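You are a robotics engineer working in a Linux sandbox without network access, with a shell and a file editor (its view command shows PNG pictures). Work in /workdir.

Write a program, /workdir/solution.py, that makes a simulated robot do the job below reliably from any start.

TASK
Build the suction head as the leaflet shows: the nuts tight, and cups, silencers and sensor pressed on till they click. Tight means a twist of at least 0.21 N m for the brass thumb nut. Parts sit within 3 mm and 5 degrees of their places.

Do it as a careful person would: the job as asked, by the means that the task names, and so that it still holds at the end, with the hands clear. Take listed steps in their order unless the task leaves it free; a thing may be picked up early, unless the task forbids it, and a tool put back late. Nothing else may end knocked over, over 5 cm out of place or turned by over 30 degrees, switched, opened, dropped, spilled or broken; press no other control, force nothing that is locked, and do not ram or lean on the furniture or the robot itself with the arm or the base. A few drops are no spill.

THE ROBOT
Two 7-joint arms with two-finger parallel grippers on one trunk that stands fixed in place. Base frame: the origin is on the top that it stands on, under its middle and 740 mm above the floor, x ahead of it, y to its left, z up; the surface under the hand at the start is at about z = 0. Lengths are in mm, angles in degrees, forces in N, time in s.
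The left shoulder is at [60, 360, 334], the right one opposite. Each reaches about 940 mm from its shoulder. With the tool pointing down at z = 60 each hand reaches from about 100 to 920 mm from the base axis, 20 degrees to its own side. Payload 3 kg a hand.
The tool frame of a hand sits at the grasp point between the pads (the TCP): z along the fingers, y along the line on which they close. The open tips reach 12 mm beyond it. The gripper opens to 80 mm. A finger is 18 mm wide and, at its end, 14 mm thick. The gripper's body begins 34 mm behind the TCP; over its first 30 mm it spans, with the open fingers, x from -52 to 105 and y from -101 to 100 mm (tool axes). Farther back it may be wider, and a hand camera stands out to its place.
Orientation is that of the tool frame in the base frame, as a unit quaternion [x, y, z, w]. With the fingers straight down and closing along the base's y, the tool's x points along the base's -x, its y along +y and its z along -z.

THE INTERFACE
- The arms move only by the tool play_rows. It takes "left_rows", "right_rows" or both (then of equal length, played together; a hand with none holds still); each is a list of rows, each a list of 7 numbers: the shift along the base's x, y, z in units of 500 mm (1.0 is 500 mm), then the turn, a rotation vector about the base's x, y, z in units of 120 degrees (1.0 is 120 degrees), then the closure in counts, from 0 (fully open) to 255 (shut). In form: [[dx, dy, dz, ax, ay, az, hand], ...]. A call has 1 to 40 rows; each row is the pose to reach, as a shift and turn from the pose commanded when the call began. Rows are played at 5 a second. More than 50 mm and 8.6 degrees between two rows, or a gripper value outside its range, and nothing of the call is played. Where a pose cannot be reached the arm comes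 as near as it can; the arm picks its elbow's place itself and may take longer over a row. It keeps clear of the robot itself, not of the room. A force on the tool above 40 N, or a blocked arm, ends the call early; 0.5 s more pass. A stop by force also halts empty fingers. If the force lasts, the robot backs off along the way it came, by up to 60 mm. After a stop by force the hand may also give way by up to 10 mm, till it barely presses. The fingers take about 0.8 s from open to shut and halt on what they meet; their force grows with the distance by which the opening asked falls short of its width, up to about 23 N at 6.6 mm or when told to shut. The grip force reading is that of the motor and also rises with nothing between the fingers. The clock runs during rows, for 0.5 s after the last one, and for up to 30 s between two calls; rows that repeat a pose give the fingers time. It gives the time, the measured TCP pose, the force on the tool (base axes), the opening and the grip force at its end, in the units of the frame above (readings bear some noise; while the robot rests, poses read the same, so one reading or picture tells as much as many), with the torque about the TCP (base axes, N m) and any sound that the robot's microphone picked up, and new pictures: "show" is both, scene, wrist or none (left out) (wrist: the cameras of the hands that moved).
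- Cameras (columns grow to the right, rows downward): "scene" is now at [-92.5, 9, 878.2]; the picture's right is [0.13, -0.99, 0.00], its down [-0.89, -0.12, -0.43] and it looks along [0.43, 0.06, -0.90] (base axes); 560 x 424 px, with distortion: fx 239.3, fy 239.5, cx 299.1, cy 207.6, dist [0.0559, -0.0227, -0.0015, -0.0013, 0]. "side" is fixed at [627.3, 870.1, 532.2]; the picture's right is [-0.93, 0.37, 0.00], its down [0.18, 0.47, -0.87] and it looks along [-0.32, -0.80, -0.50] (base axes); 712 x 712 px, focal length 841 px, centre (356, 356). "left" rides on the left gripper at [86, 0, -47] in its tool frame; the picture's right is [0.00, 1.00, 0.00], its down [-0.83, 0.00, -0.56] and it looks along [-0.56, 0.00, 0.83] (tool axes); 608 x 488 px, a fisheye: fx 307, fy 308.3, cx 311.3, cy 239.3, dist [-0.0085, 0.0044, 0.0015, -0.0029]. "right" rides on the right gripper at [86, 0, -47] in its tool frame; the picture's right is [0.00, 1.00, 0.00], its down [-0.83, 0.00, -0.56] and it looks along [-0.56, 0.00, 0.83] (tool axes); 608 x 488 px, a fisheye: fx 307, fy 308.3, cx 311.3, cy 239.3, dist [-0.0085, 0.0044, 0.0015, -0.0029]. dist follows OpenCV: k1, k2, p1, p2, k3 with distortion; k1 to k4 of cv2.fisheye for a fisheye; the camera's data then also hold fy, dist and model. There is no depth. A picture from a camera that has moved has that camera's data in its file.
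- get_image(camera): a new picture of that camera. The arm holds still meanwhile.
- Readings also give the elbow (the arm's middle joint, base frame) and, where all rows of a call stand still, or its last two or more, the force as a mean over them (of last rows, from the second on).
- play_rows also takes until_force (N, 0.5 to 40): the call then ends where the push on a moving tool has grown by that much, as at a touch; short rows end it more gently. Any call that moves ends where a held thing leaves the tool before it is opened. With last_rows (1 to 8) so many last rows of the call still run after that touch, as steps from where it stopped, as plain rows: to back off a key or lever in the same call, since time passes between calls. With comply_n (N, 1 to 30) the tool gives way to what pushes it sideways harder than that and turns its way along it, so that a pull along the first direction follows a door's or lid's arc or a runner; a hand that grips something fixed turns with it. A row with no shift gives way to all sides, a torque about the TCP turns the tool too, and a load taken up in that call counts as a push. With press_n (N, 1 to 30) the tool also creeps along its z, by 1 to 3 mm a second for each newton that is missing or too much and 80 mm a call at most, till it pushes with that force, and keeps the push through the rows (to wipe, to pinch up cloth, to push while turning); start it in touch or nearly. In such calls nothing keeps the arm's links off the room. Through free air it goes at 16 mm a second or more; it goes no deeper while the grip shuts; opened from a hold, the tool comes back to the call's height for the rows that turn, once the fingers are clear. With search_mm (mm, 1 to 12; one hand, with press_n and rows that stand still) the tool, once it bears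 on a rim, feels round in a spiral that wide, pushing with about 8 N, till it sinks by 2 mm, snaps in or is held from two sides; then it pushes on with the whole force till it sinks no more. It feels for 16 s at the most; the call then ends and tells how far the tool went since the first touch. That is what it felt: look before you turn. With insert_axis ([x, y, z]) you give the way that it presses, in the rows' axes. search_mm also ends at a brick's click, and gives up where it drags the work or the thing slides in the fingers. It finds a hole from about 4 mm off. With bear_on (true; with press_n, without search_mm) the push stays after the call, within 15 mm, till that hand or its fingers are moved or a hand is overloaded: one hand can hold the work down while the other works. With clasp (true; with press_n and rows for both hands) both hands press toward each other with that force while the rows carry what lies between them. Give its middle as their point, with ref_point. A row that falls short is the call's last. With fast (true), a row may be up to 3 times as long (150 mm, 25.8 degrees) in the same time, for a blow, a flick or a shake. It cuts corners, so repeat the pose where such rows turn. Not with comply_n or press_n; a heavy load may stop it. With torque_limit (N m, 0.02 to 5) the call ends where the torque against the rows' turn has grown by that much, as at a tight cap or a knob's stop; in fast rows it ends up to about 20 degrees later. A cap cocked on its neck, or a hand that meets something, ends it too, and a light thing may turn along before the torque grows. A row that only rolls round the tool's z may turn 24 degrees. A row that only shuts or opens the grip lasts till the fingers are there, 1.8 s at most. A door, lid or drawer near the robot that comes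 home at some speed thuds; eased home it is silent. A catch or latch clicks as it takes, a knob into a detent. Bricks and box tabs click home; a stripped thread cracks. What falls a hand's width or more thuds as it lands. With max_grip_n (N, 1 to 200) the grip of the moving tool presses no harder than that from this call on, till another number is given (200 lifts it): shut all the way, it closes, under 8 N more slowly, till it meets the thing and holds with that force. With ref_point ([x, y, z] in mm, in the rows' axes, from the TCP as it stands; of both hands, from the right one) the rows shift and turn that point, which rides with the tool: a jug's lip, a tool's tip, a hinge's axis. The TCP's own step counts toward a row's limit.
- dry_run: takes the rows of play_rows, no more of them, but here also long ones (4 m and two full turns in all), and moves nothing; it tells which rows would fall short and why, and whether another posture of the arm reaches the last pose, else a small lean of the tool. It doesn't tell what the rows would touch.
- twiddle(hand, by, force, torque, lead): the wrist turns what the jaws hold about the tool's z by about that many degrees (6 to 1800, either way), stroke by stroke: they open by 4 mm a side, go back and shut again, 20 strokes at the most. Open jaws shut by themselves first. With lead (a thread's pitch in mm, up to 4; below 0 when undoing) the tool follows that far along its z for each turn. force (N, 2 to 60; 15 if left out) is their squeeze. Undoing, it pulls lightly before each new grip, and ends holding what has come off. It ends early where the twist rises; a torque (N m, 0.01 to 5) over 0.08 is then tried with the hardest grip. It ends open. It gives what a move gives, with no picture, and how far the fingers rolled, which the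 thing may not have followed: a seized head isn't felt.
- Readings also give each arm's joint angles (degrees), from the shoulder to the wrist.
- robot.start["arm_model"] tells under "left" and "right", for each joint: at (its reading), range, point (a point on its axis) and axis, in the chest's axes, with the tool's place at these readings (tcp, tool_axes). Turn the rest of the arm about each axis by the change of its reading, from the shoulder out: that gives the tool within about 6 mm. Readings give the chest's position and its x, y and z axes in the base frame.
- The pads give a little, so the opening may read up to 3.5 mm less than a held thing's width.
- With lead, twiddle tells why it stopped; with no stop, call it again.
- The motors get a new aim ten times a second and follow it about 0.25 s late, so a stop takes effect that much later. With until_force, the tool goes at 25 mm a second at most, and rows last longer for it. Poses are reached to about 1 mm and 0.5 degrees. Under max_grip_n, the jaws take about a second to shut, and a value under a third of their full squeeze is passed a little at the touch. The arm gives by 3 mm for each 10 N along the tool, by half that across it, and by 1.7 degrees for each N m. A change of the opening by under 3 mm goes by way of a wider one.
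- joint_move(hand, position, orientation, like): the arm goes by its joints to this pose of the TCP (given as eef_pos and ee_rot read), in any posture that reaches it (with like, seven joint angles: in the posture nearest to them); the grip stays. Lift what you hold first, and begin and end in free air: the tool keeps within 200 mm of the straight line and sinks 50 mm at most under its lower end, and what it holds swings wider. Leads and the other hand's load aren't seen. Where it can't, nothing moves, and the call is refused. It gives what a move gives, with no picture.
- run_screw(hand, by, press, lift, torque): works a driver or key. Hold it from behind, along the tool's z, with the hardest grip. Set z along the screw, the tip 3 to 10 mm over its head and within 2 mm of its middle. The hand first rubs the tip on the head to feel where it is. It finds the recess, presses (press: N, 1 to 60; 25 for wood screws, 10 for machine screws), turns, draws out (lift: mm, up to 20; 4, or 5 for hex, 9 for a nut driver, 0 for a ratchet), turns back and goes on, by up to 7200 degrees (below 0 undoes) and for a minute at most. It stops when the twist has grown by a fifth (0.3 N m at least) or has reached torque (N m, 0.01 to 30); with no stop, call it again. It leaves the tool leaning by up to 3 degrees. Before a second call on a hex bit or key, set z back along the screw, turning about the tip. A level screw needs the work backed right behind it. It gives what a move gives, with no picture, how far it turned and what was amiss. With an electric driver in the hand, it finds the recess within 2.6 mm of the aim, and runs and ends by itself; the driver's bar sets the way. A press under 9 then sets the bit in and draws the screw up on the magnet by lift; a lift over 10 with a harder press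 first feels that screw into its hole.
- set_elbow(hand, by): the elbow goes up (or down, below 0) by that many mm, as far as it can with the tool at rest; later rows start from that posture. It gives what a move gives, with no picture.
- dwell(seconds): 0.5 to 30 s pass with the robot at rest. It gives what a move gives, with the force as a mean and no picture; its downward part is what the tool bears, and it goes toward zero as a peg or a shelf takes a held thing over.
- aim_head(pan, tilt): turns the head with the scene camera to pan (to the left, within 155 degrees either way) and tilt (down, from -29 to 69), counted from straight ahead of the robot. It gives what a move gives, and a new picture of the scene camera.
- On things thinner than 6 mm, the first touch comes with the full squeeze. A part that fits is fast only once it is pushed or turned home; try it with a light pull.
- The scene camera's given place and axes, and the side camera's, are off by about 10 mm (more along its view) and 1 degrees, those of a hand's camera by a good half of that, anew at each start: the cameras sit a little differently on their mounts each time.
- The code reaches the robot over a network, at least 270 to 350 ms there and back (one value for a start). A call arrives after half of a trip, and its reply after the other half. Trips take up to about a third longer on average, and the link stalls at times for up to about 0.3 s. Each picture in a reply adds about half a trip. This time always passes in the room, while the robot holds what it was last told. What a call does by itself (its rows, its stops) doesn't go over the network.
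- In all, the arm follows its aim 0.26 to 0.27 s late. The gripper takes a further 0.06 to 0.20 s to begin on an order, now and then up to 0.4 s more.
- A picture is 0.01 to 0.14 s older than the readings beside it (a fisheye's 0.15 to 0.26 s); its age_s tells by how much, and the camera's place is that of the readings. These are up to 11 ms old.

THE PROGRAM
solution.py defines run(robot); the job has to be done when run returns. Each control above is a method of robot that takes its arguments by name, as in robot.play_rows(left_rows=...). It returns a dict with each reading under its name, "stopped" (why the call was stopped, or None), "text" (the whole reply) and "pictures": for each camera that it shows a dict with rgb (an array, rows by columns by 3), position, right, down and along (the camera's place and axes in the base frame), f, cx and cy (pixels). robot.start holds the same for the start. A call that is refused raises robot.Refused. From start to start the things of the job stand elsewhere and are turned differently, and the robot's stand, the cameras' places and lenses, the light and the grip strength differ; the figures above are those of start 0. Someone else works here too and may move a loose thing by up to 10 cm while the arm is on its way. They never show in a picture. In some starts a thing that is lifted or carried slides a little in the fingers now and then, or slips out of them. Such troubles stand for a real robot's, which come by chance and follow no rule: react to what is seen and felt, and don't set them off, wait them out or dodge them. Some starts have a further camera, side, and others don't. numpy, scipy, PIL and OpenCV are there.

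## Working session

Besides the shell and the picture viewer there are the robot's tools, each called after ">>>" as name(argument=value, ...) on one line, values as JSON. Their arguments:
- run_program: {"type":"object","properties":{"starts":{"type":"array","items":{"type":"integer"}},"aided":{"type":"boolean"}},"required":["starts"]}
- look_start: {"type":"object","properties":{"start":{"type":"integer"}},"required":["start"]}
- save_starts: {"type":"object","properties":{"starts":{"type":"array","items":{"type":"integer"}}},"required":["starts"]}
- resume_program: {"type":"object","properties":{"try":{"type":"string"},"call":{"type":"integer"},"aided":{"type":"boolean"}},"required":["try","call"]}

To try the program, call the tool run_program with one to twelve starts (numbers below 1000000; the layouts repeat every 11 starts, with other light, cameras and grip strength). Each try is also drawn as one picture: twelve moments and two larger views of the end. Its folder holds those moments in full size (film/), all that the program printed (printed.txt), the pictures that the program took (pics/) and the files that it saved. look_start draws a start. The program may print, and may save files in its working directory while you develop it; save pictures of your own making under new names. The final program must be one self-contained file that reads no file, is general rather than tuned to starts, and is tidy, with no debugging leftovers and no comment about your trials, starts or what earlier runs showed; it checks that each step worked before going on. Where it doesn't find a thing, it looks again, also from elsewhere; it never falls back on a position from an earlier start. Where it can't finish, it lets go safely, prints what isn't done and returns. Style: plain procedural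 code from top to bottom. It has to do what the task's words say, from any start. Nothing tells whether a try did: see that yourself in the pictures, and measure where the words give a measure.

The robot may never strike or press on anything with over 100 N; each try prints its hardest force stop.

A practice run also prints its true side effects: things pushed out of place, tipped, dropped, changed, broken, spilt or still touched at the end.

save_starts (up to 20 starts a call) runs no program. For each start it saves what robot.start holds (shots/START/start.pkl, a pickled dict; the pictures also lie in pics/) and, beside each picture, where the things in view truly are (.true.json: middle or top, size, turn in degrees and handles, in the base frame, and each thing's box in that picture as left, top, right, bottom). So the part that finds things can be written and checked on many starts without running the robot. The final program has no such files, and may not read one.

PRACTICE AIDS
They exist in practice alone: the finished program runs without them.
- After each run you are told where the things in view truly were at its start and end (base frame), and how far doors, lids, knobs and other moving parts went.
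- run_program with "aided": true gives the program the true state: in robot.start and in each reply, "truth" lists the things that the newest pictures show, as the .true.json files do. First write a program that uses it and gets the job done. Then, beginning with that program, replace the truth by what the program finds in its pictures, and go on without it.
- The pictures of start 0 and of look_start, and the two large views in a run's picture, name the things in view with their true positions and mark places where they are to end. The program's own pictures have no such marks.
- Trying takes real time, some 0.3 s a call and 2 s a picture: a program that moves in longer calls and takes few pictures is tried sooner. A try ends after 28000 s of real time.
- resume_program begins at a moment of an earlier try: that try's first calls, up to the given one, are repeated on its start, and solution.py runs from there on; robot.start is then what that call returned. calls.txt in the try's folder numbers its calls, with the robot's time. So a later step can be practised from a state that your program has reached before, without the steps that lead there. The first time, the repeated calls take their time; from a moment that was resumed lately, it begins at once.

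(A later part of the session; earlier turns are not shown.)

```bash
cd /workdir && wc -l src/* && cat src/a_head.py src/f_do.py
```

```text
  166 src/a_head.py
  321 src/b_see.py
  148 src/c_find.py
  346 src/d_move.py
  172 src/e_plan.py
  262 src/f_do.py
 1415 total
"""Builds the suction head in the leaflet's order: cartridges, silencers, side plates, nuts, cups, sensor.

Lengths are in mm and angles in degrees. A frame is a 4 x 4 matrix. A pose of a hand is
[x, y, z, yaw, pitch]: the jaws close along a level line, and a pitch above 0 raises the camera's side.
A box is (frame, half sizes, radius of its upright edges).
"""
import itertools

import cv2
import numpy as np
from scipy.ndimage import gaussian_filter1d
from scipy.optimize import least_squares
from scipy.spatial.transform import Rotation

HANDS = ("left", "right")
SIDE = {"left": 1, "right": -1}

# The parts. Round ones are stacks of (bottom z, bottom radius, top z, top radius, has the part's colour).
SHAPES = {
    "cartridge": [(0, 6, 3.7, 7.8, 1), (3.7, 7.8, 40.8, 7.8, 1), (40.8, 7.8, 42, 7, 1)],
    "silencer": [(0, 12.6, 7, 12.6, 0), (7, 12.5, 30.6, 12.5, 1), (30.6, 12.5, 33, 9.8, 1)],
    "nut": [(0, 8, 6.5, 8, 1), (6.5, 13.3, 15.3, 13.3, 1)],
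    "cup": [(0, 10.4, 12.2, 10.4, 1), (12.2, 10.4, 18, 18, 1), (18, 18, 24, 11.8, 1), (24, 11.8, 32.4, 19.8, 1)],
    "sensor": [(0, 5.6, 15, 5.6, 0), (15, 10.1, 19, 10.1, 0), (19, 8.8, 36.8, 8.8, 0), (36.8, 8.8, 44.1, 8.8, 1)],
}
HEIGHT = {"cartridge": 42, "silencer": 33, "plate": 62, "nut": 16, "cup": 33, "sensor": 45}
TILT_WHEN_LYING = {"cartridge": 90, "silencer": 90, "nut": 90, "cup": 70, "sensor": 90}
# Weights of red, green and blue that make a thing stand out from what is around it.
COLOUR = {"cartridge": (1, -1, 0), "silencer": (0, 0.3, 0.7), "nut": (0.5, 0.5, -1), "cup": (-1, 0, 1),
          "sensor": (1, -0.5, -0.5), "plate": (0.3, 0.4, 0.3), "leaflet": (0.3, 0.4, 0.3)}

# The manifold, from the table below its middle, with x toward the black block.
NIPPLES = [(x, y) for x in (32, -32) for y in (0, 58, -58)]
STUDS = [(x, y) for y in (116, -116) for x in (32, -32)]
MANIFOLD_TOP = 58
# Where each part's foot ends, as (kind, x, y, z, yaw), in the leaflet's order.
SEATS = ([("cartridge", 88, y, 42, 0) for y in (30, -30)] + [("silencer", 88, y, 64.5, 0) for y in (30, -30)]
         + [("plate", 0, 128 * side, 58, 90 * side) for side in (1, -1)] + [("nut", x, y, 62, 0) for x, y in STUDS]
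         + [("cup", x, y, 65.5, 0) for x, y in NIPPLES] + [("sensor", -86, 0, 43, 0)])

CLICKS = ("silencer", "cup", "sensor")
# How far above its seat a part is brought before it is lowered, and how far the side plate's wall lets the hand turn a nut.
HOVER, STROKE = 30, 80
# Heights of the TCP at a nut, with the gripper's body over the wall and beside it, and the opening that frees the nut.
OVER_WALL, BESIDE_WALL, NUT_OPENING = 88, 83.5, 35
# The point of a part that the pads take, and how far beyond the TCP they take it.
GRIP_POINT = {"cartridge": (0, 0, 35), "silencer": (0, 0, 24), "plate": (30, 0, 54), "nut": (0, 0, 11), "cup": (0, 0, 30),
              "sensor": (0, 0, 32)}
GRIP_DEPTH = {"cartridge": 2, "silencer": 0, "plate": 0, "nut": 9, "cup": -3, "sensor": 1}
# Scores of match: what a hidden piece of outline counts for, the least for a find, and beyond doubt.
UNSEEN, FOUND, SURE = 0.28, 0.38, 0.58

CAMERA_ON_TOOL = np.array([[0, -0.8264, -0.563, 86], [1, 0, 0, 0], [0, -0.563, 0.8264, -47.5], [0, 0, 0, 1]])
CAMERA_LEAN = 34.3
FINGERTIPS = 12
SHOULDER = {"left": np.array([60, 360]), "right": np.array([60, -360])}
PARKED = {"left": (400, 590, 310, 20, 25), "right": (400, -590, 310, -20, 25)}


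# ---------------------------------------------------------------- geometry

def frame(place=(0, 0, 0), yaw=0.0, tilt=0.0):
    """The frame at a place that is turned about z by yaw, then about its own y by tilt."""
    c, s, ct, st = np.cos(np.radians(yaw)), np.sin(np.radians(yaw)), np.cos(np.radians(tilt)), np.sin(np.radians(tilt))
    return np.array([[c * ct, -s, c * st, place[0]], [s * ct, c, s * st, place[1]], [-st, 0, ct, place[2]], [0, 0, 0, 1.0]])


def tool_frame(pose):
    return frame(pose[:3], pose[3], 180 + pose[4])


def apply(matrix, points):
    return np.asarray(points) @ matrix[:3, :3].T + matrix[:3, 3]


def local(matrix, points):
    return (np.asarray(points) - matrix[:3, 3]) @ matrix[:3, :3]


def wrap(angle):
    return (angle + 180) % 360 - 180


def yaw_of(matrix):
    return np.degrees(np.arctan2(-matrix[0, 1], matrix[1, 1]))


def tilt_of(matrix):
    return np.degrees(np.arctan2(-matrix[2, 0], matrix[2, 2]))


def length(vectors):
    return np.linalg.norm(vectors, axis=-1)


def box(parent, xs, ys, zs, radius=0.0):
    ends = np.array([xs, ys, zs], float)
    return parent @ frame(ends.mean(1)), np.abs(ends[:, 1] - ends[:, 0]) / 2, radius


def post(parent, x, y, radius, zs):
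    return box(parent, (x - radius, x + radius), (y - radius, y + radius), zs, radius)


def distance_to(solid, points):
    """How far each point is outside a box; below 0 inside it."""
    matrix, half, radius = solid
    over = np.abs(local(matrix, points)) - half + (radius, radius, 0)
    x, y, z = over[..., 0], over[..., 1], over[..., 2]
    level = np.hypot(np.maximum(x, 0), np.maximum(y, 0)) + np.minimum(np.maximum(x, y), 0) - radius
    return np.hypot(np.maximum(level, 0), np.maximum(z, 0)) + np.minimum(np.maximum(level, z), 0)


def hidden(eye, points, boxes, grown=0.0):
    """Which points have a box between themselves and the eye."""
    result = np.zeros(points.shape[:-1], bool)
    for matrix, half, _ in boxes:
        start = local(matrix, eye)
        way = local(matrix, points) - start + 1e-9
        middle, spread = -start / way, np.abs((half + grown) / way)
        enter, leave = (middle - spread).max(-1), (middle + spread).min(-1)
        result |= (enter < leave) & (enter < 1) & (leave > 0)
    return result


def manifold_boxes(base):
    return [box(base, (-59, 59), (-156, 156), (44, MANIFOLD_TOP)), box(base, (59, 106), (-52, 52), (34, 64)),
            box(base, (-104, -59), (-18, 18), (44, MANIFOLD_TOP)), post(base, 0, 0, 40, (0, 44)),
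            box(base, (-60, 60), (-85, 85), (0, 6))]


def stand_boxes():
    """The robot's own mast and the feet of its arms."""
    base = frame()
    mast = [post(base, 0, 0, 50, (0, 45)), post(base, 0, 0, 25, (45, 90)), box(base, (-125, 85), (-27, 27), (88, 107)),
            post(frame((0, 0, 100), 0, -13), 0, 0, 28, (0, 900))]
    return mast + [solid for y in (360, -360) for solid in (box(base, (-60, 132), (y - 78, y + 78), (0, 400), 70),
                                                            box(base, (35, 100), (y - 98, y + 98), (0, 25), 20))]


def part_boxes(kind, matrix):
    if kind == "plate":
        return [box(matrix, (-32, 32), (-56, 56), (0, 4)), box(matrix, (28, 32), (-56, 56), (0, 62))]
    if kind == "leaflet":
        return [box(matrix @ frame(tilt=-60), (0, 305), (-212, 212), (-8, 0)), box(matrix, (0, 190), (-212, 212), (0, 5))]
    return [post(matrix, 0, 0, max(piece[3] for piece in SHAPES[kind]), (0, HEIGHT[kind]))]


def gripper_boxes(tool, opening):
    fingers = [box(tool, (-wide, wide), (side * opening / 2, side * (opening / 2 + thick)), zs) for side in (1, -1)
               for wide, thick, zs in ((9, 14, (12, -6)), (10, 20, (-6, -18)), (10.5, 26, (-18, -34)))]
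    return fingers + [box(tool, (-21, 21), (-101, 101), (-34, -50)), box(tool, (-31, 31), (-103, 103), (-50, -105))]


def resting_frame(kind, x, y, ground, yaw, tilt):
    """The frame of a part that rests on level ground with its middle above x, y."""
    up, across = np.cos(np.radians(tilt)), abs(np.sin(np.radians(tilt)))
    rims = [rim for piece in SHAPES[kind] for rim in (piece[0:2], piece[2:4])] if kind in SHAPES else [(0, 0)]
    middle = HEIGHT[kind] / 2
    return frame((x, y, ground + max((middle - z) * up + r * across for z, r in rims)), yaw, tilt) @ frame((0, 0, -middle))


def middle_of(part):
    return apply(part["frame"], (0, 0, HEIGHT[part["kind"]] / 2))


# ---------------------------------------------------------------- taking and setting down

def in_reach(job, plan):
    """Asks the robot whether the hand can go the whole way of a plan."""
    hand, poses = plan["hand"], []
    for way, ends in ((plan["approach"], [plan["grip"]["pose"]]), (plan["carry"], plan["finish"])):
        poses += way[::-(len(way) // 18 + 1)][::-1] + ends
    try:
        return hand + " hand would fall short" not in job["robot"].dry_run(**{hand + "_rows": rows_for(job, hand, poses)})
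    except job["robot"].Refused:
        return False


def choose_plan(job, part, seat):
    for plan in itertools.islice(plans(job, part, seat), 40):
        park(job, other_hand(plan["hand"]))
        if in_reach(job, plan):
            return plan
    return None


def holds(job, hand, grip):
    return max(grip["width"] - 5, 2) < job["reply"][hand + "_opening"] < grip["width"] + 2.5


def let_go(job, hand, grip):
    """Opens the jaws, draws the hand back and returns its view from there."""
    set_grip(job, hand, grip["width"] + 9)
    move_to(job, hand, backed_off(pose_now(job, hand), 45), step=15, look=True)
    return view_now(job, hand)


def take(job, part, plan):
    """Goes to a part, makes sure of its place and grips it. Tells whether the hand then holds it."""
    hand, grip = plan["hand"], plan["grip"]
    job["opening"][hand] = grip["opening"]
    if move(job, hand, plan["approach"], look=True) or not has_arrived(job, hand, plan["approach"][-1], 5):
        job["failed"].append(grip["pose"])
        return False
    view, blockers, before = view_now(job, hand), sight_blockers(job), part["frame"]
    if in_sight(view, grip_point(part), blockers):
        seen = refit(part, [view], blockers, 6, 4)
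        if seen["score"] < least_score(part):
            look_again(job, part)
            return False
        part.update(seen)
    change = part["frame"] @ np.linalg.inv(before)
    pose = np.r_[apply(change, grip["pose"][:3]), grip["pose"][3] + yaw_of(change), grip["pose"][4]]
    if length(pose[:3] - grip["pose"][:3]) > 3 or abs(yaw_of(change)) > 5:
        return False
    move_to(job, hand, backed_off(pose, -2 * (part["kind"] == "plate" and not grip["square"])), step=5, until_force=6)
    if has_arrived(job, hand, pose, 3):
        set_grip(job, hand, 0)
        if holds(job, hand, grip):
            forget(job, part)
            return True
        set_grip(job, hand, grip["opening"])
    move_to(job, hand, plan["approach"][-1], step=15)
    job["failed"].append(grip["pose"])
    look_again(job, part)
    return False


def set_down(job, hand, kind, grip, end):
    """Lowers a held part onto the table, lets go of it and notes where it is."""
    move_to(job, hand, shifted(end, (0, 0, -4)), step=3, until_force=2.5)
    view = let_go(job, hand, grip)
    matrix = tool_frame(end) @ grip["held"]
    x, y, _ = apply(matrix, (0, 0, HEIGHT[kind] / 2))
    part = fit_part(kind, [view], sight_blockers(job), (x, y, yaw_of(matrix)), 0, 0, (8, 8, 5 * (kind == "plate")), 4)
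    job["parts"].append(part)
    if part["score"] < SURE or matrix[2, 2] < 0.9:
        look_again(job, part)


def put_aside(job, hand, kind, grip):
    """Takes a held part up from where it did not go in, and sets it down on the table."""
    move_to(job, hand, shifted(pose_now(job, hand), (0, 0, HOVER)), step=10)
    here, solids = pose_now(job, hand), obstacles(job)
    spots = free_spots(job, hand, here[:3], solids)
    for end in endings(job, hand, kind, dict(grip, pose=here), here[4], None, spots, solids):
        way = route(hand, here, shifted(end, (0, 0, HOVER)), carried_points(kind, grip), solids)
        if way and arm_follows(job, hand, way + [end]):
            if not move(job, hand, way) and holds(job, hand, grip):
                return set_down(job, hand, kind, grip, end)
            break
    return find_dropped(job, hand, kind, grip)


def find_dropped(job, hand, kind, grip):
    """Ends a carry that went wrong: sets down what the hand may still hold, and looks for the part."""
    here = pose_now(job, hand)
    if job["reply"][hand + "_opening"] > 2:
        move_to(job, hand, shifted(here, (0, 0, -lowest(here, carried_points(kind, grip)))), step=5, until_force=3)
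        let_go(job, hand, grip)
    look_again(job, {"kind": kind, "frame": frame((here[0], here[1], 0))})


# ---------------------------------------------------------------- fitting the parts

def has_clicked(job):
    return job["sounds"].rfind("snap") > job["sounds"].rfind("pop")


def feel_in(job, hand, force, width):
    """Feels around for the way in, and pushes the held part home."""
    play(job, press_n=force, search_mm=width, insert_axis=[0, 0, -1], **{hand + "_rows": [[0, 0, 0, 0, 0, 0, 255]] * 10})


def resists_pull(job, hand):
    here = pose_now(job, hand)
    return bool(move_to(job, hand, shifted(here, (0, 0, 4)), step=0.7, until_force=3)) and has_arrived(job, hand, here, 1.5)


def press_in(job, hand, kind, end):
    """Lowers a held part into its seat and presses it home. Tells whether it went in."""
    def is_home():
        off = pose_now(job, hand)[:3] - end[:3]
        return has_clicked(job) if kind in CLICKS else abs(off[2]) < 2.5 and length(off[:2]) < 5

    job["sounds"] = ""
    move_to(job, hand, shifted(end, (0, 0, -3)), step=4, until_force=5)
    for width in (4, 7):
        if not is_home():
            feel_in(job, hand, 14, width)
    return is_home()


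def start_thread(job, hand, stud, end):
    """Sets a held nut on its stud and gives it a first turn. Tells whether the thread took."""
    for width in (3, 5):
        move_to(job, hand, np.r_[end[:2], OVER_WALL, end[3:]], step=3, until_force=4)
        feel_in(job, hand, 8, width)
        here = pose_now(job, hand)
        if here[2] < OVER_WALL:
            return False
        turn = [np.r_[apply(frame(stud, angle), here[:3] - stud - (0, 0, 1)), here[3] + angle, here[4]]
                for angle in np.linspace(0, -STROKE, 12)]
        if not move(job, hand, turn, torque_limit=0.2) and resists_pull(job, hand):
            return True
        move_to(job, hand, shifted(end, (0, 0, 18)))
    return False


def nut_strokes(job, hand, start, angle, rows, count, limit):
    """Turns a nut in strokes that each begin at a pose. Tells whether the twist grew by the limit."""
    job["opening"][hand] = 0
    forth = rows_for(job, hand, [turned(start, -share * angle) for share in np.linspace(0, 1, rows + 1)])
    back = [row[:6] + [closure(NUT_OPENING)] for row in forth[::-1]]
    return "torque" in (play(job, torque_limit=limit, **{hand + "_rows": forth + (back + forth) * (count - 1)}) or "")


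def new_hold(job, hand, pose):
    """Opens the jaws around a nut and brings them to a pose: up first, then round, then down."""
    set_grip(job, hand, NUT_OPENING)
    here = pose_now(job, hand)
    top = max(here[2], pose[2])
    first, last = np.r_[pose[:2], top, here[3], 0], np.r_[pose[:2], top, pose[3:]]
    move(job, hand, [first] + straight(first, last) + [last, pose] * int(top > pose[2] + 1))


def tighten(job, hand, stud, along_wall):
    """Runs a started nut down its stud and tightens it. Tells whether it is then tight and down on the plate."""
    start = np.array([*stud[:2], OVER_WALL, along_wall + STROKE / 2, 0])
    x, y, _ = local(job["base"], stud)
    for _ in range(14):
        new_hold(job, hand, start)
        if nut_strokes(job, hand, start, STROKE, 4, 4, 0.15):
            for limit in (0.32, 0.3, 0.27):
                deep = np.array([*stud[:2], BESIDE_WALL, along_wall + 8 * np.sign(x * y) + 18, 0])
                new_hold(job, hand, deep)
                if nut_strokes(job, hand, deep, 36, 9, 1, limit):
                    above = np.array([*stud[:2], stud[2] + HEIGHT["nut"] + 24, along_wall, 0])
                    new_hold(job, hand, above)
                    set_grip(job, hand, 10)
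                    move_to(job, hand, shifted(above, (0, 0, -14)), step=2, until_force=3)
                    return abs(pose_now(job, hand)[2] - FINGERTIPS - stud[2] - HEIGHT["nut"]) < 1.5
        elif job["reply"][hand + "_opening"] < 20:
            break
    return False


def is_seen_in(job, view, seat):
    """Whether a view bears out that a part sits in a seat."""
    def frame_of(numbers):
        return seat["frame"] @ frame(numbers)

    return match(seat["kind"], [view], sight_blockers(job), frame_of, (0, 0, 0), (1, 1, 1), 2)[1] > UNSEEN


def bring(job, part, seat):
    """Has one go at bringing a part to a seat, or a step nearer to it. Tells whether there was a way to try."""
    plan = choose_plan(job, part, seat)
    if not plan or not take(job, part, plan):
        return bool(plan)
    kind, hand, grip, seat, end = part["kind"], plan["hand"], plan["grip"], plan["seat"], plan["finish"][0]
    if move(job, hand, plan["carry"], look=True) or not holds(job, hand, grip):
        find_dropped(job, hand, kind, grip)
    elif not seat:
        set_down(job, hand, kind, grip, end)
    elif not (start_thread(job, hand, seat["frame"][:3, 3], end) if kind == "nut" else press_in(job, hand, kind, end)):
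        put_aside(job, hand, kind, grip)
    else:
        tight = kind != "nut" or tighten(job, hand, seat["frame"][:3, 3], end[3] - STROKE / 2)
        if is_seen_in(job, let_go(job, hand, grip), seat) and tight:
            job["seats"] = [other for other in job["seats"] if other is not seat]
            job["filled"].append(seat)
        else:
            look_again(job, seat)
    return True


# ---------------------------------------------------------------- the whole job

def clear_the_way(job):
    """Moves into the open the loose parts that the hand could not get at once the earlier ones are on."""
    for part in list(job["parts"]):
        near = min(distance_to(solid, middle_of(part)) for solid in manifold_boxes(job["base"])) < 130
        if near and not part.get("stays free") and any(part is other for other in job["parts"]):
            earlier = list(HEIGHT)[:list(HEIGHT).index(part["kind"]) + 1]
            later = dict(job, filled=job["filled"] + [seat for seat in job["seats"] if seat["kind"] in earlier],
                         parts=[other for other in job["parts"] if other["kind"] not in earlier[:-1]])
            part["stays free"] = any(plans(later, part, None))
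            if not part["stays free"]:
                bring(job, part, None)


def fit_all(job, kind):
    """Fills the seats of one kind, from the side of the hand that is at work."""
    for _ in range(6 + 4 * still_needed(job, kind)):
        if not still_needed(job, kind):
            return
        if not any(part["kind"] == kind for part in job["parts"]):
            search_everywhere(job, kind)
        clear_the_way(job)
        from_left = has_arrived(job, "right", np.array(PARKED["right"]), 20)
        parts, seats = (sorted((thing for thing in job[things] if thing["kind"] == kind), key=lambda thing: thing["frame"][1, 3],
                               reverse=bool(from_left)) for things in ("parts", "seats"))
        if not any(bring(job, part, seats[0]) for part in parts):
            return


def arm_models(start):
    return {hand: {"at": np.array(model["at"]), "low": np.array(model["range"])[:, 0], "high": np.array(model["range"])[:, 1],
                   "points": np.array(model["point"]) + start["chest position"], "axes": np.array(model["axis"]),
                   "tool": measured_tool(start, hand)} for hand, model in start["arm_model"].items()}


def run(robot):
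    job = {"robot": robot, "reply": robot.start, "sounds": "", "arms": arm_models(robot.start),
           "opening": {hand: 80 for hand in HANDS}, "mounts": {hand: np.zeros(6) for hand in HANDS},
           "fixed": stand_boxes(), "fittings": [], "boards": [], "parts": [], "failed": [],
           "seats": [{"kind": seat[0]} for seat in SEATS], "filled": []}
    if survey(job):
        for kind in HEIGHT:
            fit_all(job, kind)
            if still_needed(job, kind):
                break
    for hand in HANDS:
        park(job, hand)
    undone = ["%d x %s" % (still_needed(job, kind), kind) for kind in HEIGHT if still_needed(job, kind)]
    print("Not fitted: " + ", ".join(undone) if undone else "The suction head is built.")
```

```bash
cd /workdir && cat src/d_move.py src/e_plan.py
```

```text
# ---------------------------------------------------------------- reach and clearance

def surface_points(boxes, spacing):
    points = []
    for matrix, half, _ in boxes:
        lattice = np.stack(np.meshgrid(*[np.linspace(-h, h, int(np.ceil(2 * h / spacing)) + 1) for h in half]), -1).reshape(-1, 3)
        points.append(apply(matrix, lattice[(np.abs(lattice) > half - 1e-6).any(1)]))
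    return np.vstack(points)


BODY_POINTS = np.vstack([surface_points(gripper_boxes(frame(), 0)[-2:-1], 7), surface_points(
    gripper_boxes(frame(), 0)[-1:] + [box(frame(), (-53, -20), (-19, 19), (-47, -105)),
                                      box(frame(), (66, 108), (-24, 24), (-42, -90)),
                                      box(frame(), (20, 100), (-24, 24), (-55, -105))], 14)])


def hand_points(opening):
    """Points all over a gripper with its camera, in the tool's frame."""
    return np.vstack([surface_points(gripper_boxes(frame(), opening)[:-2], 5), BODY_POINTS])


def part_points(kind):
    if kind == "plate":
        return surface_points(part_boxes(kind, frame()), 10)
    return np.vstack([ring(0, 0, z0 + share * (z1 - z0), r0 + share * (r1 - r0), 16)
                      for z0, r0, z1, r1, _ in SHAPES[kind] for share in np.linspace(0, 1, int((z1 - z0) / 6) + 2)])


def obstacles(job, without=None):
    solids = sight_blockers(job) + job["fittings"] + job["boards"]
    solids += [(matrix @ frame((0, 0, 5)), half + (-22, -22, 4), 0) for matrix, half, _ in job["boards"] if min(half[:2]) > 35]
    return solids + [solid for part in job["parts"] if part is not without for solid in part_boxes(part["kind"], part["frame"])]


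def clearance(poses, points, solids):
    """The least gap, up to 20 mm, that points in the tool's frame keep from the solids over some poses."""
    least = 20.0
    for pose in poses:
        placed = apply(tool_frame(pose), points)
        low, high = placed.min(0) - 20, placed.max(0) + 20
        for solid in solids:
            middle, half = solid[0][:3, 3], np.abs(solid[0][:3, :3]) @ solid[1]
            if (middle + half > low).all() and (middle - half < high).all():
                least = distance_to(solid, placed[placed[:, 2] < middle[2] + half[2] + 20]).min(initial=least)
    return least


def lowest(pose, points):
    return apply(tool_frame(pose), points)[:, 2].min()


def bearing(hand, pose):
    return np.degrees(np.arctan2(pose[1] - SHOULDER[hand][1], pose[0] - SHOULDER[hand][0]))


def wrist_turn(hand, pose):
    """About how far the last joint is from the middle of its range at a pose."""
    return wrap(pose[3] - bearing(hand, pose) + 45 * SIDE[hand])


def awkwardness(hand, pose):
    """A cost for poses near the arm's limits; infinite for those that are surely beyond them."""
    wrist = apply(tool_frame(pose), (0, 0, -210)) - (*SHOULDER[hand], 334)
    if not 240 < length(wrist) < 830 or abs(wrist_turn(hand, pose)) > 160:
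        return np.inf
    return abs(length(wrist) - 470) / 25 + max(abs(length(wrist) - 510) - 190, 0) / 3 + (wrist_turn(hand, pose) / 45) ** 2


def arm_at(model, joints):
    """The joints' points and axes and the tool's frame for some joint angles."""
    matrix, points, axes = frame(), [], []
    for point, axis, change in zip(model["points"], model["axes"], np.radians(joints - model["at"])):
        points.append(apply(matrix, point))
        axes.append(matrix[:3, :3] @ axis)
        step = np.eye(4)
        step[:3, :3] = cv2.Rodrigues(axis * change)[0]
        step[:3, 3] = point - step[:3, :3] @ point
        matrix = matrix @ step
    return np.array(points), np.array(axes), matrix @ model["tool"]


def arm_follows(job, hand, poses):
    """Whether the arm can go from where it is through the poses, with its wrist and forearm clear of things."""
    model, joints = job["arms"][hand], np.array(job["reply"][hand + "_joint angles"])
    solids = job["fixed"][len(stand_boxes()):] + job["fittings"]
    for pose in poses:
        goal = tool_frame(pose)
        for attempt in range(25):
            points, axes, tool = arm_at(model, joints)
            error = np.r_[(goal[:3, 3] - tool[:3, 3]) / 300, cv2.Rodrigues(goal[:3, :3] @ tool[:3, :3].T)[0].ravel()]
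            if length(error) < 0.006:
                break
            jacobian = np.vstack([np.cross(axes, tool[:3, 3] - points).T / 300, axes.T])
            for _ in range(2):
                inverse = jacobian.T @ np.linalg.inv(jacobian @ jacobian.T + 1e-3 * np.eye(6))
                nudged = joints + 0.01 * np.sign(inverse @ error)
                jacobian[:, (nudged < model["low"]) | (nudged > model["high"])] = 0
            drift = np.clip(joints, model["low"] + 15, model["high"] - 15) - joints - joints * (0, 0, 0.2, 0, 0.1, 0, 0)
            joints = joints + np.degrees(inverse @ error) + (attempt == 0) * 0.5 * (drift - inverse @ jacobian @ drift)
            joints = np.clip(joints, model["low"], model["high"])
        else:
            return False
        links = np.vstack([apply(goal, [(0, 0, -140), (0, 0, -200), (0, 0, -240)]), np.linspace(points[3], points[5], 6),
                           points[5] + 60 * axes[5], points[5] - 60 * axes[5]])
        if links[:, 2].min() < 65 or any(distance_to(solid, links).min() < 60 for solid in solids):
            return False
    return True


# ---------------------------------------------------------------- paths

def shifted(pose, offset):
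    return np.asarray(pose, float) + np.r_[offset, 0, 0]


def turned(pose, angle):
    return np.asarray(pose, float) + (0, 0, 0, angle, 0)


def backed_off(pose, distance):
    return shifted(pose, -distance * tool_frame(pose)[:3, 2])


def straight(start, end, step=25.0):
    """The poses after start on the direct way to end."""
    change = np.asarray(end, float) - start
    change[3] = wrap(change[3])
    count = int(max(length(change[:3]) / step, length(change[3:]) / 7.5)) + 1
    return [start + change * index / count for index in range(1, count + 1)]


def swing(hand, start, end):
    """The poses after start on the way to end that keeps off the shoulder and within the wrist's range."""
    poses = np.linspace(start, end, 400)
    outward = poses[:, :2] - SHOULDER[hand]
    radii = length(outward)
    poses[:, :2] += outward * (np.maximum(radii, np.minimum(np.linspace(radii[0], radii[-1], 400), 340)) / radii - 1)[:, None]
    poses[:, 3] = np.linspace(wrist_turn(hand, start), wrist_turn(hand, end), 400) + bearing(hand, poses.T) - 45 * SIDE[hand]
    changes = np.diff(poses, axis=0)
    rows = np.r_[0, np.cumsum(np.maximum(length(changes[:, :3]) / 40, length(changes[:, 3:]) / 7.5))]
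    return list(poses[np.searchsorted(rows, np.linspace(0, rows[-1], int(rows[-1]) + 2)[1:]).clip(0, 399)])


def route(hand, start, end, points, solids):
    """A clear way up, across and down from start to end for points in the tool's frame, or None."""
    start, end = np.asarray(start, float), np.asarray(end, float)
    hub = np.array([380, 100 * SIDE[hand], 330])
    for floor, by_hub in ((85, False), (115, False), (145, False), (200, False), (145, True), (290, True)):
        first, last = (shifted(pose, (0, 0, max(floor - lowest(pose, points), 0))) for pose in (start, end))
        corners = [first] + [np.r_[hub, first[3:]], np.r_[hub, last[3:]]] * by_hub + [last]
        across = [pose for here, there in zip(corners, corners[1:]) for pose in swing(hand, here, there)]
        up = straight(start, first) + [first] if first[2] > start[2] else []
        down = [last] + straight(last, end) if last[2] > end[2] else []
        needed = 15 if floor < 145 else max(min(15, clearance([first, last], points, solids) - 1), 1)
        if clearance(across, points, solids) > needed and clearance(up + down, points, solids) > 0.5:
            return up + across + down
    return None


def look_pose(target, distance, yaw, slant):
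    """The pose from which the hand's camera looks at a target, at a slant from straight down."""
    pose = np.array([0, 0, 0, yaw, CAMERA_LEAN - slant])
    return shifted(pose, target - apply(tool_frame(pose) @ CAMERA_ON_TOOL, (0, 0, distance)))


# ---------------------------------------------------------------- moving

def pose_now(job, hand):
    tool = measured_tool(job["reply"], hand)
    return np.array([*tool[:3, 3], yaw_of(tool), wrap(tilt_of(tool) - 180)])


def closure(opening):
    return int(round(255 * (1 - np.clip(opening, 0, 80) / 80)))


def rows_for(job, hand, poses):
    now, rows, last = measured_tool(job["reply"], hand), [], np.zeros(3)
    for pose in poses:
        turn = Rotation.from_matrix(tool_frame(pose)[:3, :3] @ now[:3, :3].T).as_rotvec(degrees=True)
        last = turn - 360 * turn / length(turn) if length(turn - last) > 180 else turn
        rows.append([*((pose[:3] - now[:3, 3]) / 500).tolist(), *(last / 120).tolist(), closure(job["opening"][hand])])
    return rows


def play(job, **arguments):
    job["reply"] = job["robot"].play_rows(**arguments)
    job["sounds"] += " " + str(job["reply"].get("heard", ""))
    return job["reply"]["stopped"]


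def move(job, hand, poses, look=False, **options):
    """Takes a hand through poses, and a picture at their end if asked. Returns why it was stopped, or None."""
    poses = list(poses) + [poses[-1]] * (2 * look)
    while poses:
        rows = list(itertools.takewhile(lambda row: length(np.array(row[3:6])) < 1.45, rows_for(job, hand, poses[:40])))
        poses = poses[len(rows):]
        stopped = play(job, show="wrist" if look and not poses else "none", **{hand + "_rows": rows}, **options)
        if stopped:
            return stopped
    return None


def move_to(job, hand, pose, step=25.0, **options):
    return move(job, hand, straight(pose_now(job, hand), pose, step), **options)


def set_grip(job, hand, opening):
    """Opens or shuts the jaws in place and returns the opening that they come to."""
    job["opening"][hand] = opening
    play(job, **{hand + "_rows": [[0, 0, 0, 0, 0, 0, closure(opening)]] * 2})
    return job["reply"][hand + "_opening"]


def view_now(job, hand):
    if hand not in job["reply"]["pictures"]:
        job["reply"] = dict(job["reply"], pictures=job["robot"].get_image(camera=hand)["pictures"])
    return make_view(job["reply"], hand, job["mounts"][hand])


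def has_arrived(job, hand, pose, within):
    return length(pose_now(job, hand)[:3] - pose[:3]) < within and length(wrap(pose_now(job, hand)[3:] - pose[3:])) < 4


def travel(job, hand, pose, look=False):
    """Takes an empty hand to a pose by a clear way, and tells whether it got there."""
    way = route(hand, pose_now(job, hand), pose, hand_points(job["opening"][hand]), obstacles(job))
    return bool(way) and arm_follows(job, hand, way) and not move(job, hand, way, look) and has_arrived(job, hand, pose, 10)


def park(job, hand):
    if not has_arrived(job, hand, np.array(PARKED[hand]), 20) and not travel(job, hand, np.array(PARKED[hand])):
        here = pose_now(job, hand)
        above = shifted(here, (0, 0, max(320 - here[2], 0)))
        if not move_to(job, hand, above, until_force=10):
            move(job, hand, swing(hand, pose_now(job, hand), np.array(PARKED[hand])))


def other_hand(hand):
    return HANDS[hand == "left"]


# ---------------------------------------------------------------- looking around

def look_with_both(job, poses):
    """Moves both hands together, high above everything, and returns their views from there."""
    ways = {hand: swing(hand, pose_now(job, hand), np.array(poses[hand])) for hand in HANDS}
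    count = max(len(way) for way in ways.values()) + 2
    play(job, show="wrist", **{hand + "_rows": rows_for(job, hand, (way + [way[-1]] * count)[:count]) for hand, way in ways.items()})
    return [view_now(job, hand) for hand in HANDS]


def look_from(job, hand, poses):
    park(job, other_hand(hand))
    job["opening"][hand] = 80
    return [view_now(job, hand) for pose in poses if travel(job, hand, pose, look=True)]


def overview_poses(x, y, height):
    return {hand: look_pose((x, y * SIDE[hand], 0), height, 0, 0) for hand in HANDS}


def survey(job):
    """Finds the manifold, calibrates the hand cameras on it and maps the table. Tells whether that worked."""
    far = [view_now(job, hand) for hand in HANDS]
    for x, y, height in ((380, 330, 450), (330, 200, 500), (480, 420, 480)):
        near = look_with_both(job, overview_poses(x, y, height))
        guess = guess_manifold(near)
        if guess is None:
            continue
        base = frame((guess[0], guess[1], 0), guess[2])
        job["fixed"] = stand_boxes() + manifold_boxes(base) + part_boxes("leaflet", base @ frame((150, 0, 0)))
        far += look_with_both(job, PARKED)
        for hand in HANDS:
            side = SIDE[hand]
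            poses = [look_pose(apply(base, (along, side * aside, 60)), distance, side * yaw, slant) for along, aside, distance, yaw, slant
                     in ((-10, 0, 280, 20, 28), (-20, 0, 230, -35, 0), (10, 0, 280, -150, 28), (0, 110, 290, -90, 38))]
            near += look_from(job, hand, poses + [look_pose((330, 330 * side, 0), 330, -50 * side, 0)])
        if all(sum(view["hand"] == hand for view in near) >= 4 for hand in HANDS):
            base, job["mounts"], misfit = calibrate(near, guess)
            if misfit < 0.8:
                break
        for hand in HANDS:
            park(job, hand)
    else:
        return False
    views = [dict(view, camera=camera_frame(view["tool"], job["mounts"][view["hand"]])) for view in far + near]
    job["base"] = base
    job["fixed"] = stand_boxes() + manifold_boxes(base) + find_leaflet(views, base)
    job["fittings"] = ([post(base, x, y, 9.5, (58, 65)) for x, y in NIPPLES] + [post(base, x, y, 4, (65, 77)) for x, y in NIPPLES]
                       + [post(base, x, y, 4, (58, 72)) for x, y in STUDS])
    job["boards"] = find_boards(views, base, job["fixed"])
    for seat, (_, x, y, z, yaw) in zip(job["seats"], SEATS):
        seat["frame"] = base @ frame((x, y, z), yaw)
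    for kind in HEIGHT:
        add_parts(job, kind, views, base[:2, 3], 660)
    return True


def views_around(job, place, count, slant):
    """Fresh views of a place from different sides, by the hand that is nearer."""
    hand = min(HANDS, key=lambda hand: abs(length(place[:2] - SHOULDER[hand]) - 480) + 150 * has_arrived(job, hand, np.array(PARKED[hand]), 20))
    views, sides = [], []
    poses = [look_pose((place[0], place[1], 20), distance, yaw, slant) for distance in (240, 340) for yaw in range(0, 360, 30)]
    poses = [pose for pose in poses if awkwardness(hand, pose) < np.inf]
    while poses and len(views) < count:
        turn = wrist_turn(hand, pose_now(job, hand))
        poses.sort(key=lambda pose: abs(wrist_turn(hand, pose) - turn) + 2 * pose[2])
        pose = poses.pop(0)
        if all(abs(wrap(pose[3] - side)) > 80 for side in sides):
            seen = look_from(job, hand, [pose])
            views, sides = views + seen, sides + [pose[3]] * len(seen)
    return views


def look_again(job, lost):
    """Looks afresh at the loose parts around where one was thought to be."""
    forget(job, lost)
    place = middle_of(lost)
    views = views_around(job, place, 3, 25)
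    blockers = sight_blockers(job)
    for part in list(job["parts"]):
        if length(middle_of(part)[:2] - place[:2]) < 150 and sum(in_sight(view, grip_point(part), blockers) for view in views) > 1:
            if refit(part, views, blockers, 1.5, 1)["score"] < least_score(part):
                forget(job, part)
    for lift in (0, MANIFOLD_TOP):
        for lacking in missing_kinds(job):
            add_parts(job, lacking, views, place[:2], 220, lift)


def search_everywhere(job, kind):
    """Goes over the whole table, and looks under the manifold's edges, till no part of a kind is lacking."""
    base = job["base"]
    for x, y, slant in ((-170, 0, 25), (0, 160, 50), (0, -160, 50), (90, 0, 40), (-60, 0, 50), (0, 430, 25), (0, -430, 25)):
        if kind in missing_kinds(job):
            place = apply(base, (x, y, 0))
            views = views_around(job, place, 3, slant)
            for lift in (0, MANIFOLD_TOP):
                for lacking in missing_kinds(job):
                    add_parts(job, lacking, views, place[:2], 350, lift)


def forget(job, part):
    job["parts"] = [other for other in job["parts"] if other is not part]


# ---------------------------------------------------------------- planning how to carry a part

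def grips_on(part):
    """The ways to lay the pads on a part, as (cost, pose, whether the part is then held squarely)."""
    kind, heading = part["kind"], yaw_of(part["frame"])
    lying = part["tilt"] % 180 != 0
    point, depth = grip_point(part), GRIP_DEPTH[kind]
    if kind == "plate":
        ways = [(abs(aside) / 3 + 3 * extra, apply(part["frame"], (30, aside, 54)), heading + turn, pitch, extra, extra < 10)
                for turn in (90, -90) for pitch in (0, 15, -15, 30) for aside in (0, 26, -26, 48, -48) for extra in (0, 8, 18.5)]
    elif lying:
        ways = [(extra, point, heading + turn, pitch, extra, True)
                for turn in (0, 180) for pitch in range(-30, 56, 5) for extra in (-3, 1, 5, 9)[kind != "cup":]]
        ways += [(10 + extra, middle_of(part), heading + turn, pitch, extra, False)
                 for turn in (90, -90) for pitch in (0, 20, -20, 35, 50) for extra in (2, 7)]
    else:
        pitches = (0, 10, -10, 20, -20, 30, 40, 50) if part["tilt"] == 0 else (0, -15, -25, 25, 35, 45, 55)
        ways = [(2 * abs(extra - depth), point, yaw, pitch, extra, True)
                for yaw in range(0, 360, 15) for pitch in pitches for extra in sorted({depth, min(depth + 8, 9)})]
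    return [(cost, backed_off(np.array([*at, yaw, pitch]), extra), square) for cost, at, yaw, pitch, extra, square in ways]


def clear_grips(part, solids):
    """The grips on a part for which the open hand has room."""
    kind, grips, hands = part["kind"], [], {}
    solids = [solid for solid in solids if distance_to(solid, middle_of(part)) < 220]
    surface = part_points(kind)
    for cost, pose, square in grips_on(part):
        held = np.linalg.inv(tool_frame(pose)) @ part["frame"]
        points = apply(held, surface)
        width = 2 * np.abs(points[(np.abs(points[:, 0]) < 10) & (points[:, 2] < 13), 1]).max(initial=2)
        for slack in (16, 8):
            opening = round(width + slack)
            if opening not in hands:
                hands[opening] = hand_points(opening)
            room = clearance([pose], hands[opening], solids) if lowest(pose, hands[opening]) > 1.5 else 0
            if 2 < room < 20 and pose[4]:
                room = min(room, clearance([backed_off(pose, back) for back in (15, 30, 50)], hands[opening], solids))
            if room > (6 if slack > 8 else 2):
                grips.append({"cost": cost + 150 / room + (16 - slack) / 2, "pose": pose, "square": square, "held": held,
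                              "width": width, "opening": opening})
                break
    return grips


def carried_points(kind, grip):
    return np.vstack([hand_points(grip["width"]), apply(grip["held"], part_points(kind))])


def way_out(part, grip, solids):
    """The poses that free a gripped part from under any overhang and lift it, or None."""
    pose, load, hand = grip["pose"], apply(grip["held"], part_points(part["kind"])), hand_points(grip["width"])
    solids = [solid for solid in solids if distance_to(solid, pose[:3]) < 260]
    raised = shifted(pose, (0, 0, 4))
    least = min(clearance([raised], load, solids) - 0.5, 4)
    for slide in (0, 12, 25, 45, 70, 95):
        ways = []
        for direction in range(0, 360, 30) if slide else [0]:
            aside = shifted(raised, apply(frame(yaw=direction), (slide, 0, 0)))
            level, lift = straight(raised, aside, 12), straight(aside, shifted(aside, (0, 0, 65)), 17)
            room = clearance(lift, load, solids)
            if room > 4 and clearance(level, load, solids) > least and clearance(level + lift, hand, solids) > 1.5:
                ways.append((room, [raised] + (level + [aside]) * bool(slide) + lift))
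        if ways:
            return max(ways, key=lambda way: way[0])[1]
    return None


def pitch_for(kind, held, tilt):
    """The hand's pitch at which a held part has a tilt about the line that the jaws close on."""
    return wrap(tilt - 180 - np.degrees(np.arctan2(held[0, 2], held[2, 2])))


def seated_pose(held, seat, yaw):
    """The hand's pose when the part that it holds is in a seat. Only a round part leaves the yaw free."""
    pose = np.array([0, 0, 0, 0, pitch_for(seat["kind"], held, 0)])
    pose[3] = yaw_of(seat["frame"]) - yaw_of(tool_frame(pose) @ held) if seat["kind"] == "plate" else yaw
    return shifted(pose, seat["frame"][:3, 3] - (tool_frame(pose) @ held)[:3, 3])


def set_down_pose(kind, held, spot, yaw, pitch):
    pose = np.array([0, 0, 0, yaw, pitch], float)
    points = apply(tool_frame(pose) @ held, part_points(kind))
    return shifted(pose, np.r_[spot[:2] - points.mean(0)[:2], -points[:, 2].min()])


def free_spots(job, hand, place, solids):
    """Roomy spots on the table near a place, the handiest first."""
    grid = table_grid(job["base"][:2, 3], 500, 20).reshape(-1, 3)
    room = np.min([distance_to(solid, grid + (0, 0, z)) for solid in solids for z in (5, 50)], axis=0)
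    cost = (length(grid - place) / 8 + np.abs(length(grid[:, :2] - SHOULDER[hand]) - 480) / 4 - np.minimum(room, 130)
            + 1e6 * ((room < 60) | (grid[:, 0] < 150) | (grid[:, 0] > job["base"][0, 3] + 280) | (length(grid - place) < 50)))
    spots = []
    while cost.min() < 1e5 and len(spots) < 3:
        spots.append(grid[cost.argmin()])
        cost[length(grid - spots[-1]) < 100] = 1e6
    return spots


def purposes(part, grip, seat):
    """What a grip is good for, as (cost, the hand's pitch at the end, the seat or None for the table)."""
    kind, pitch, held = part["kind"], grip["pose"][4], grip["held"]
    options = [(120 + abs(pitch) / 2 + 40 * (part["tilt"] != 0), pitch, None)]
    if not grip["square"]:
        return options
    if part["tilt"] == 0:
        if seat and abs(pitch) <= (0 if kind == "nut" else 20):
            options.append((1.5 * abs(pitch), pitch, seat))
        return options
    for tilt in (0, 7, -7) if part["tilt"] != 180 else (100, -100, 110, -110):
        end = pitch_for(kind, held, tilt)
        if -45 < end < 72:
            options.append((max(abs(pitch - 8), abs(end - 8)) / 2 + abs(tilt) % 100, end, None))
    return options


def endings(job, hand, kind, grip, pitch, seat, spots, solids):
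    """The poses, handiest first, at which the hand could let go of a part in its seat or on the table."""
    if seat:
        yaws = {"plate": [0], "nut": yaw_of(job["base"]) + STROKE / 2 + np.array([90, -90])}.get(kind, range(0, 360, 15))
        poses = [(0, seated_pose(grip["held"], seat, yaw)) for yaw in yaws]
    else:
        poses = [(10 * rank, set_down_pose(kind, grip["held"], spot, yaw, pitch))
                 for rank, spot in enumerate(spots) for yaw in range(0, 360, 30)]
    ranked, points = [], hand_points(grip["width"] + 9)
    for cost, pose in poses:
        cost += awkwardness(hand, pose) + abs(wrist_turn(hand, pose) - wrist_turn(hand, grip["pose"])) / 15
        if kind == "nut" and seat and wrist_turn(hand, pose) - STROKE < -155:
            continue
        if cost < np.inf and lowest(pose, points) > 2:
            room = 20 if kind == "nut" and seat else clearance([pose], points, solids)
            if room > 2:
                ranked.append((cost + 100 / room, pose))
    return [pose for _, pose in sorted(ranked, key=lambda entry: entry[0])]


def plans(job, part, seat):
    """Yields ways to bring a part to a seat, or else a step nearer to it (upright, or into the open), best first."""
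    kind, solids = part["kind"], obstacles(job, part)
    options = []
    for grip in clear_grips(part, solids):
        for hand in HANDS:
            now = pose_now(job, hand)
            cost = (grip["cost"] + awkwardness(hand, grip["pose"]) + 4 * has_arrived(job, hand, np.array(PARKED[hand]), 20)
                    + abs(wrist_turn(hand, grip["pose"]) - wrist_turn(hand, now)) / 15
                    + sum(25 for failed in job["failed"] if length(failed[:3] - grip["pose"][:3]) < 20
                          and length(wrap(failed[3:] - grip["pose"][3:])) < 25))
            for extra, pitch, goal in purposes(part, grip, seat):
                reach = awkwardness(hand, np.r_[goal["frame"][:3, 3], bearing(hand, goal["frame"][:, 3]) - 45 * SIDE[hand], 0]) if goal else 0
                options.append((cost + extra + reach, hand, grip, pitch, goal))
    spots, setbacks = {}, {}
    for cost, hand, grip, pitch, goal in sorted(options, key=lambda option: option[0]):
        sort = (hand, round(grip["pose"][4]), round(pitch), goal is None)
        if cost == np.inf or setbacks.get(sort, 0) >= 4:
            continue
        setbacks[sort] = setbacks.get(sort, 0) + 1
        if goal is None and hand not in spots:
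            spots[hand] = free_spots(job, hand, middle_of(part), solids)
        ends = endings(job, hand, kind, grip, pitch, goal, spots.get(hand), solids)
        hover = backed_off(grip["pose"], 50)
        approach = ends and route(hand, pose_now(job, hand), hover, hand_points(grip["opening"]), obstacles(job))
        if not approach or not arm_follows(job, hand, approach + [grip["pose"]]):
            continue
        out = way_out(part, grip, solids)
        for end in ends[:3 if goal else 10] if out else []:
            carry = route(hand, out[-1], shifted(end, (0, 0, HOVER)), carried_points(kind, grip), solids)
            finish = [end] + [turned(end, -STROKE)] * (kind == "nut" and bool(goal))
            if carry and arm_follows(job, hand, approach + [grip["pose"]] + out + carry + finish):
                yield {"hand": hand, "seat": goal, "grip": grip, "approach": approach, "carry": out + carry, "finish": finish, "cost": cost}
                break
```

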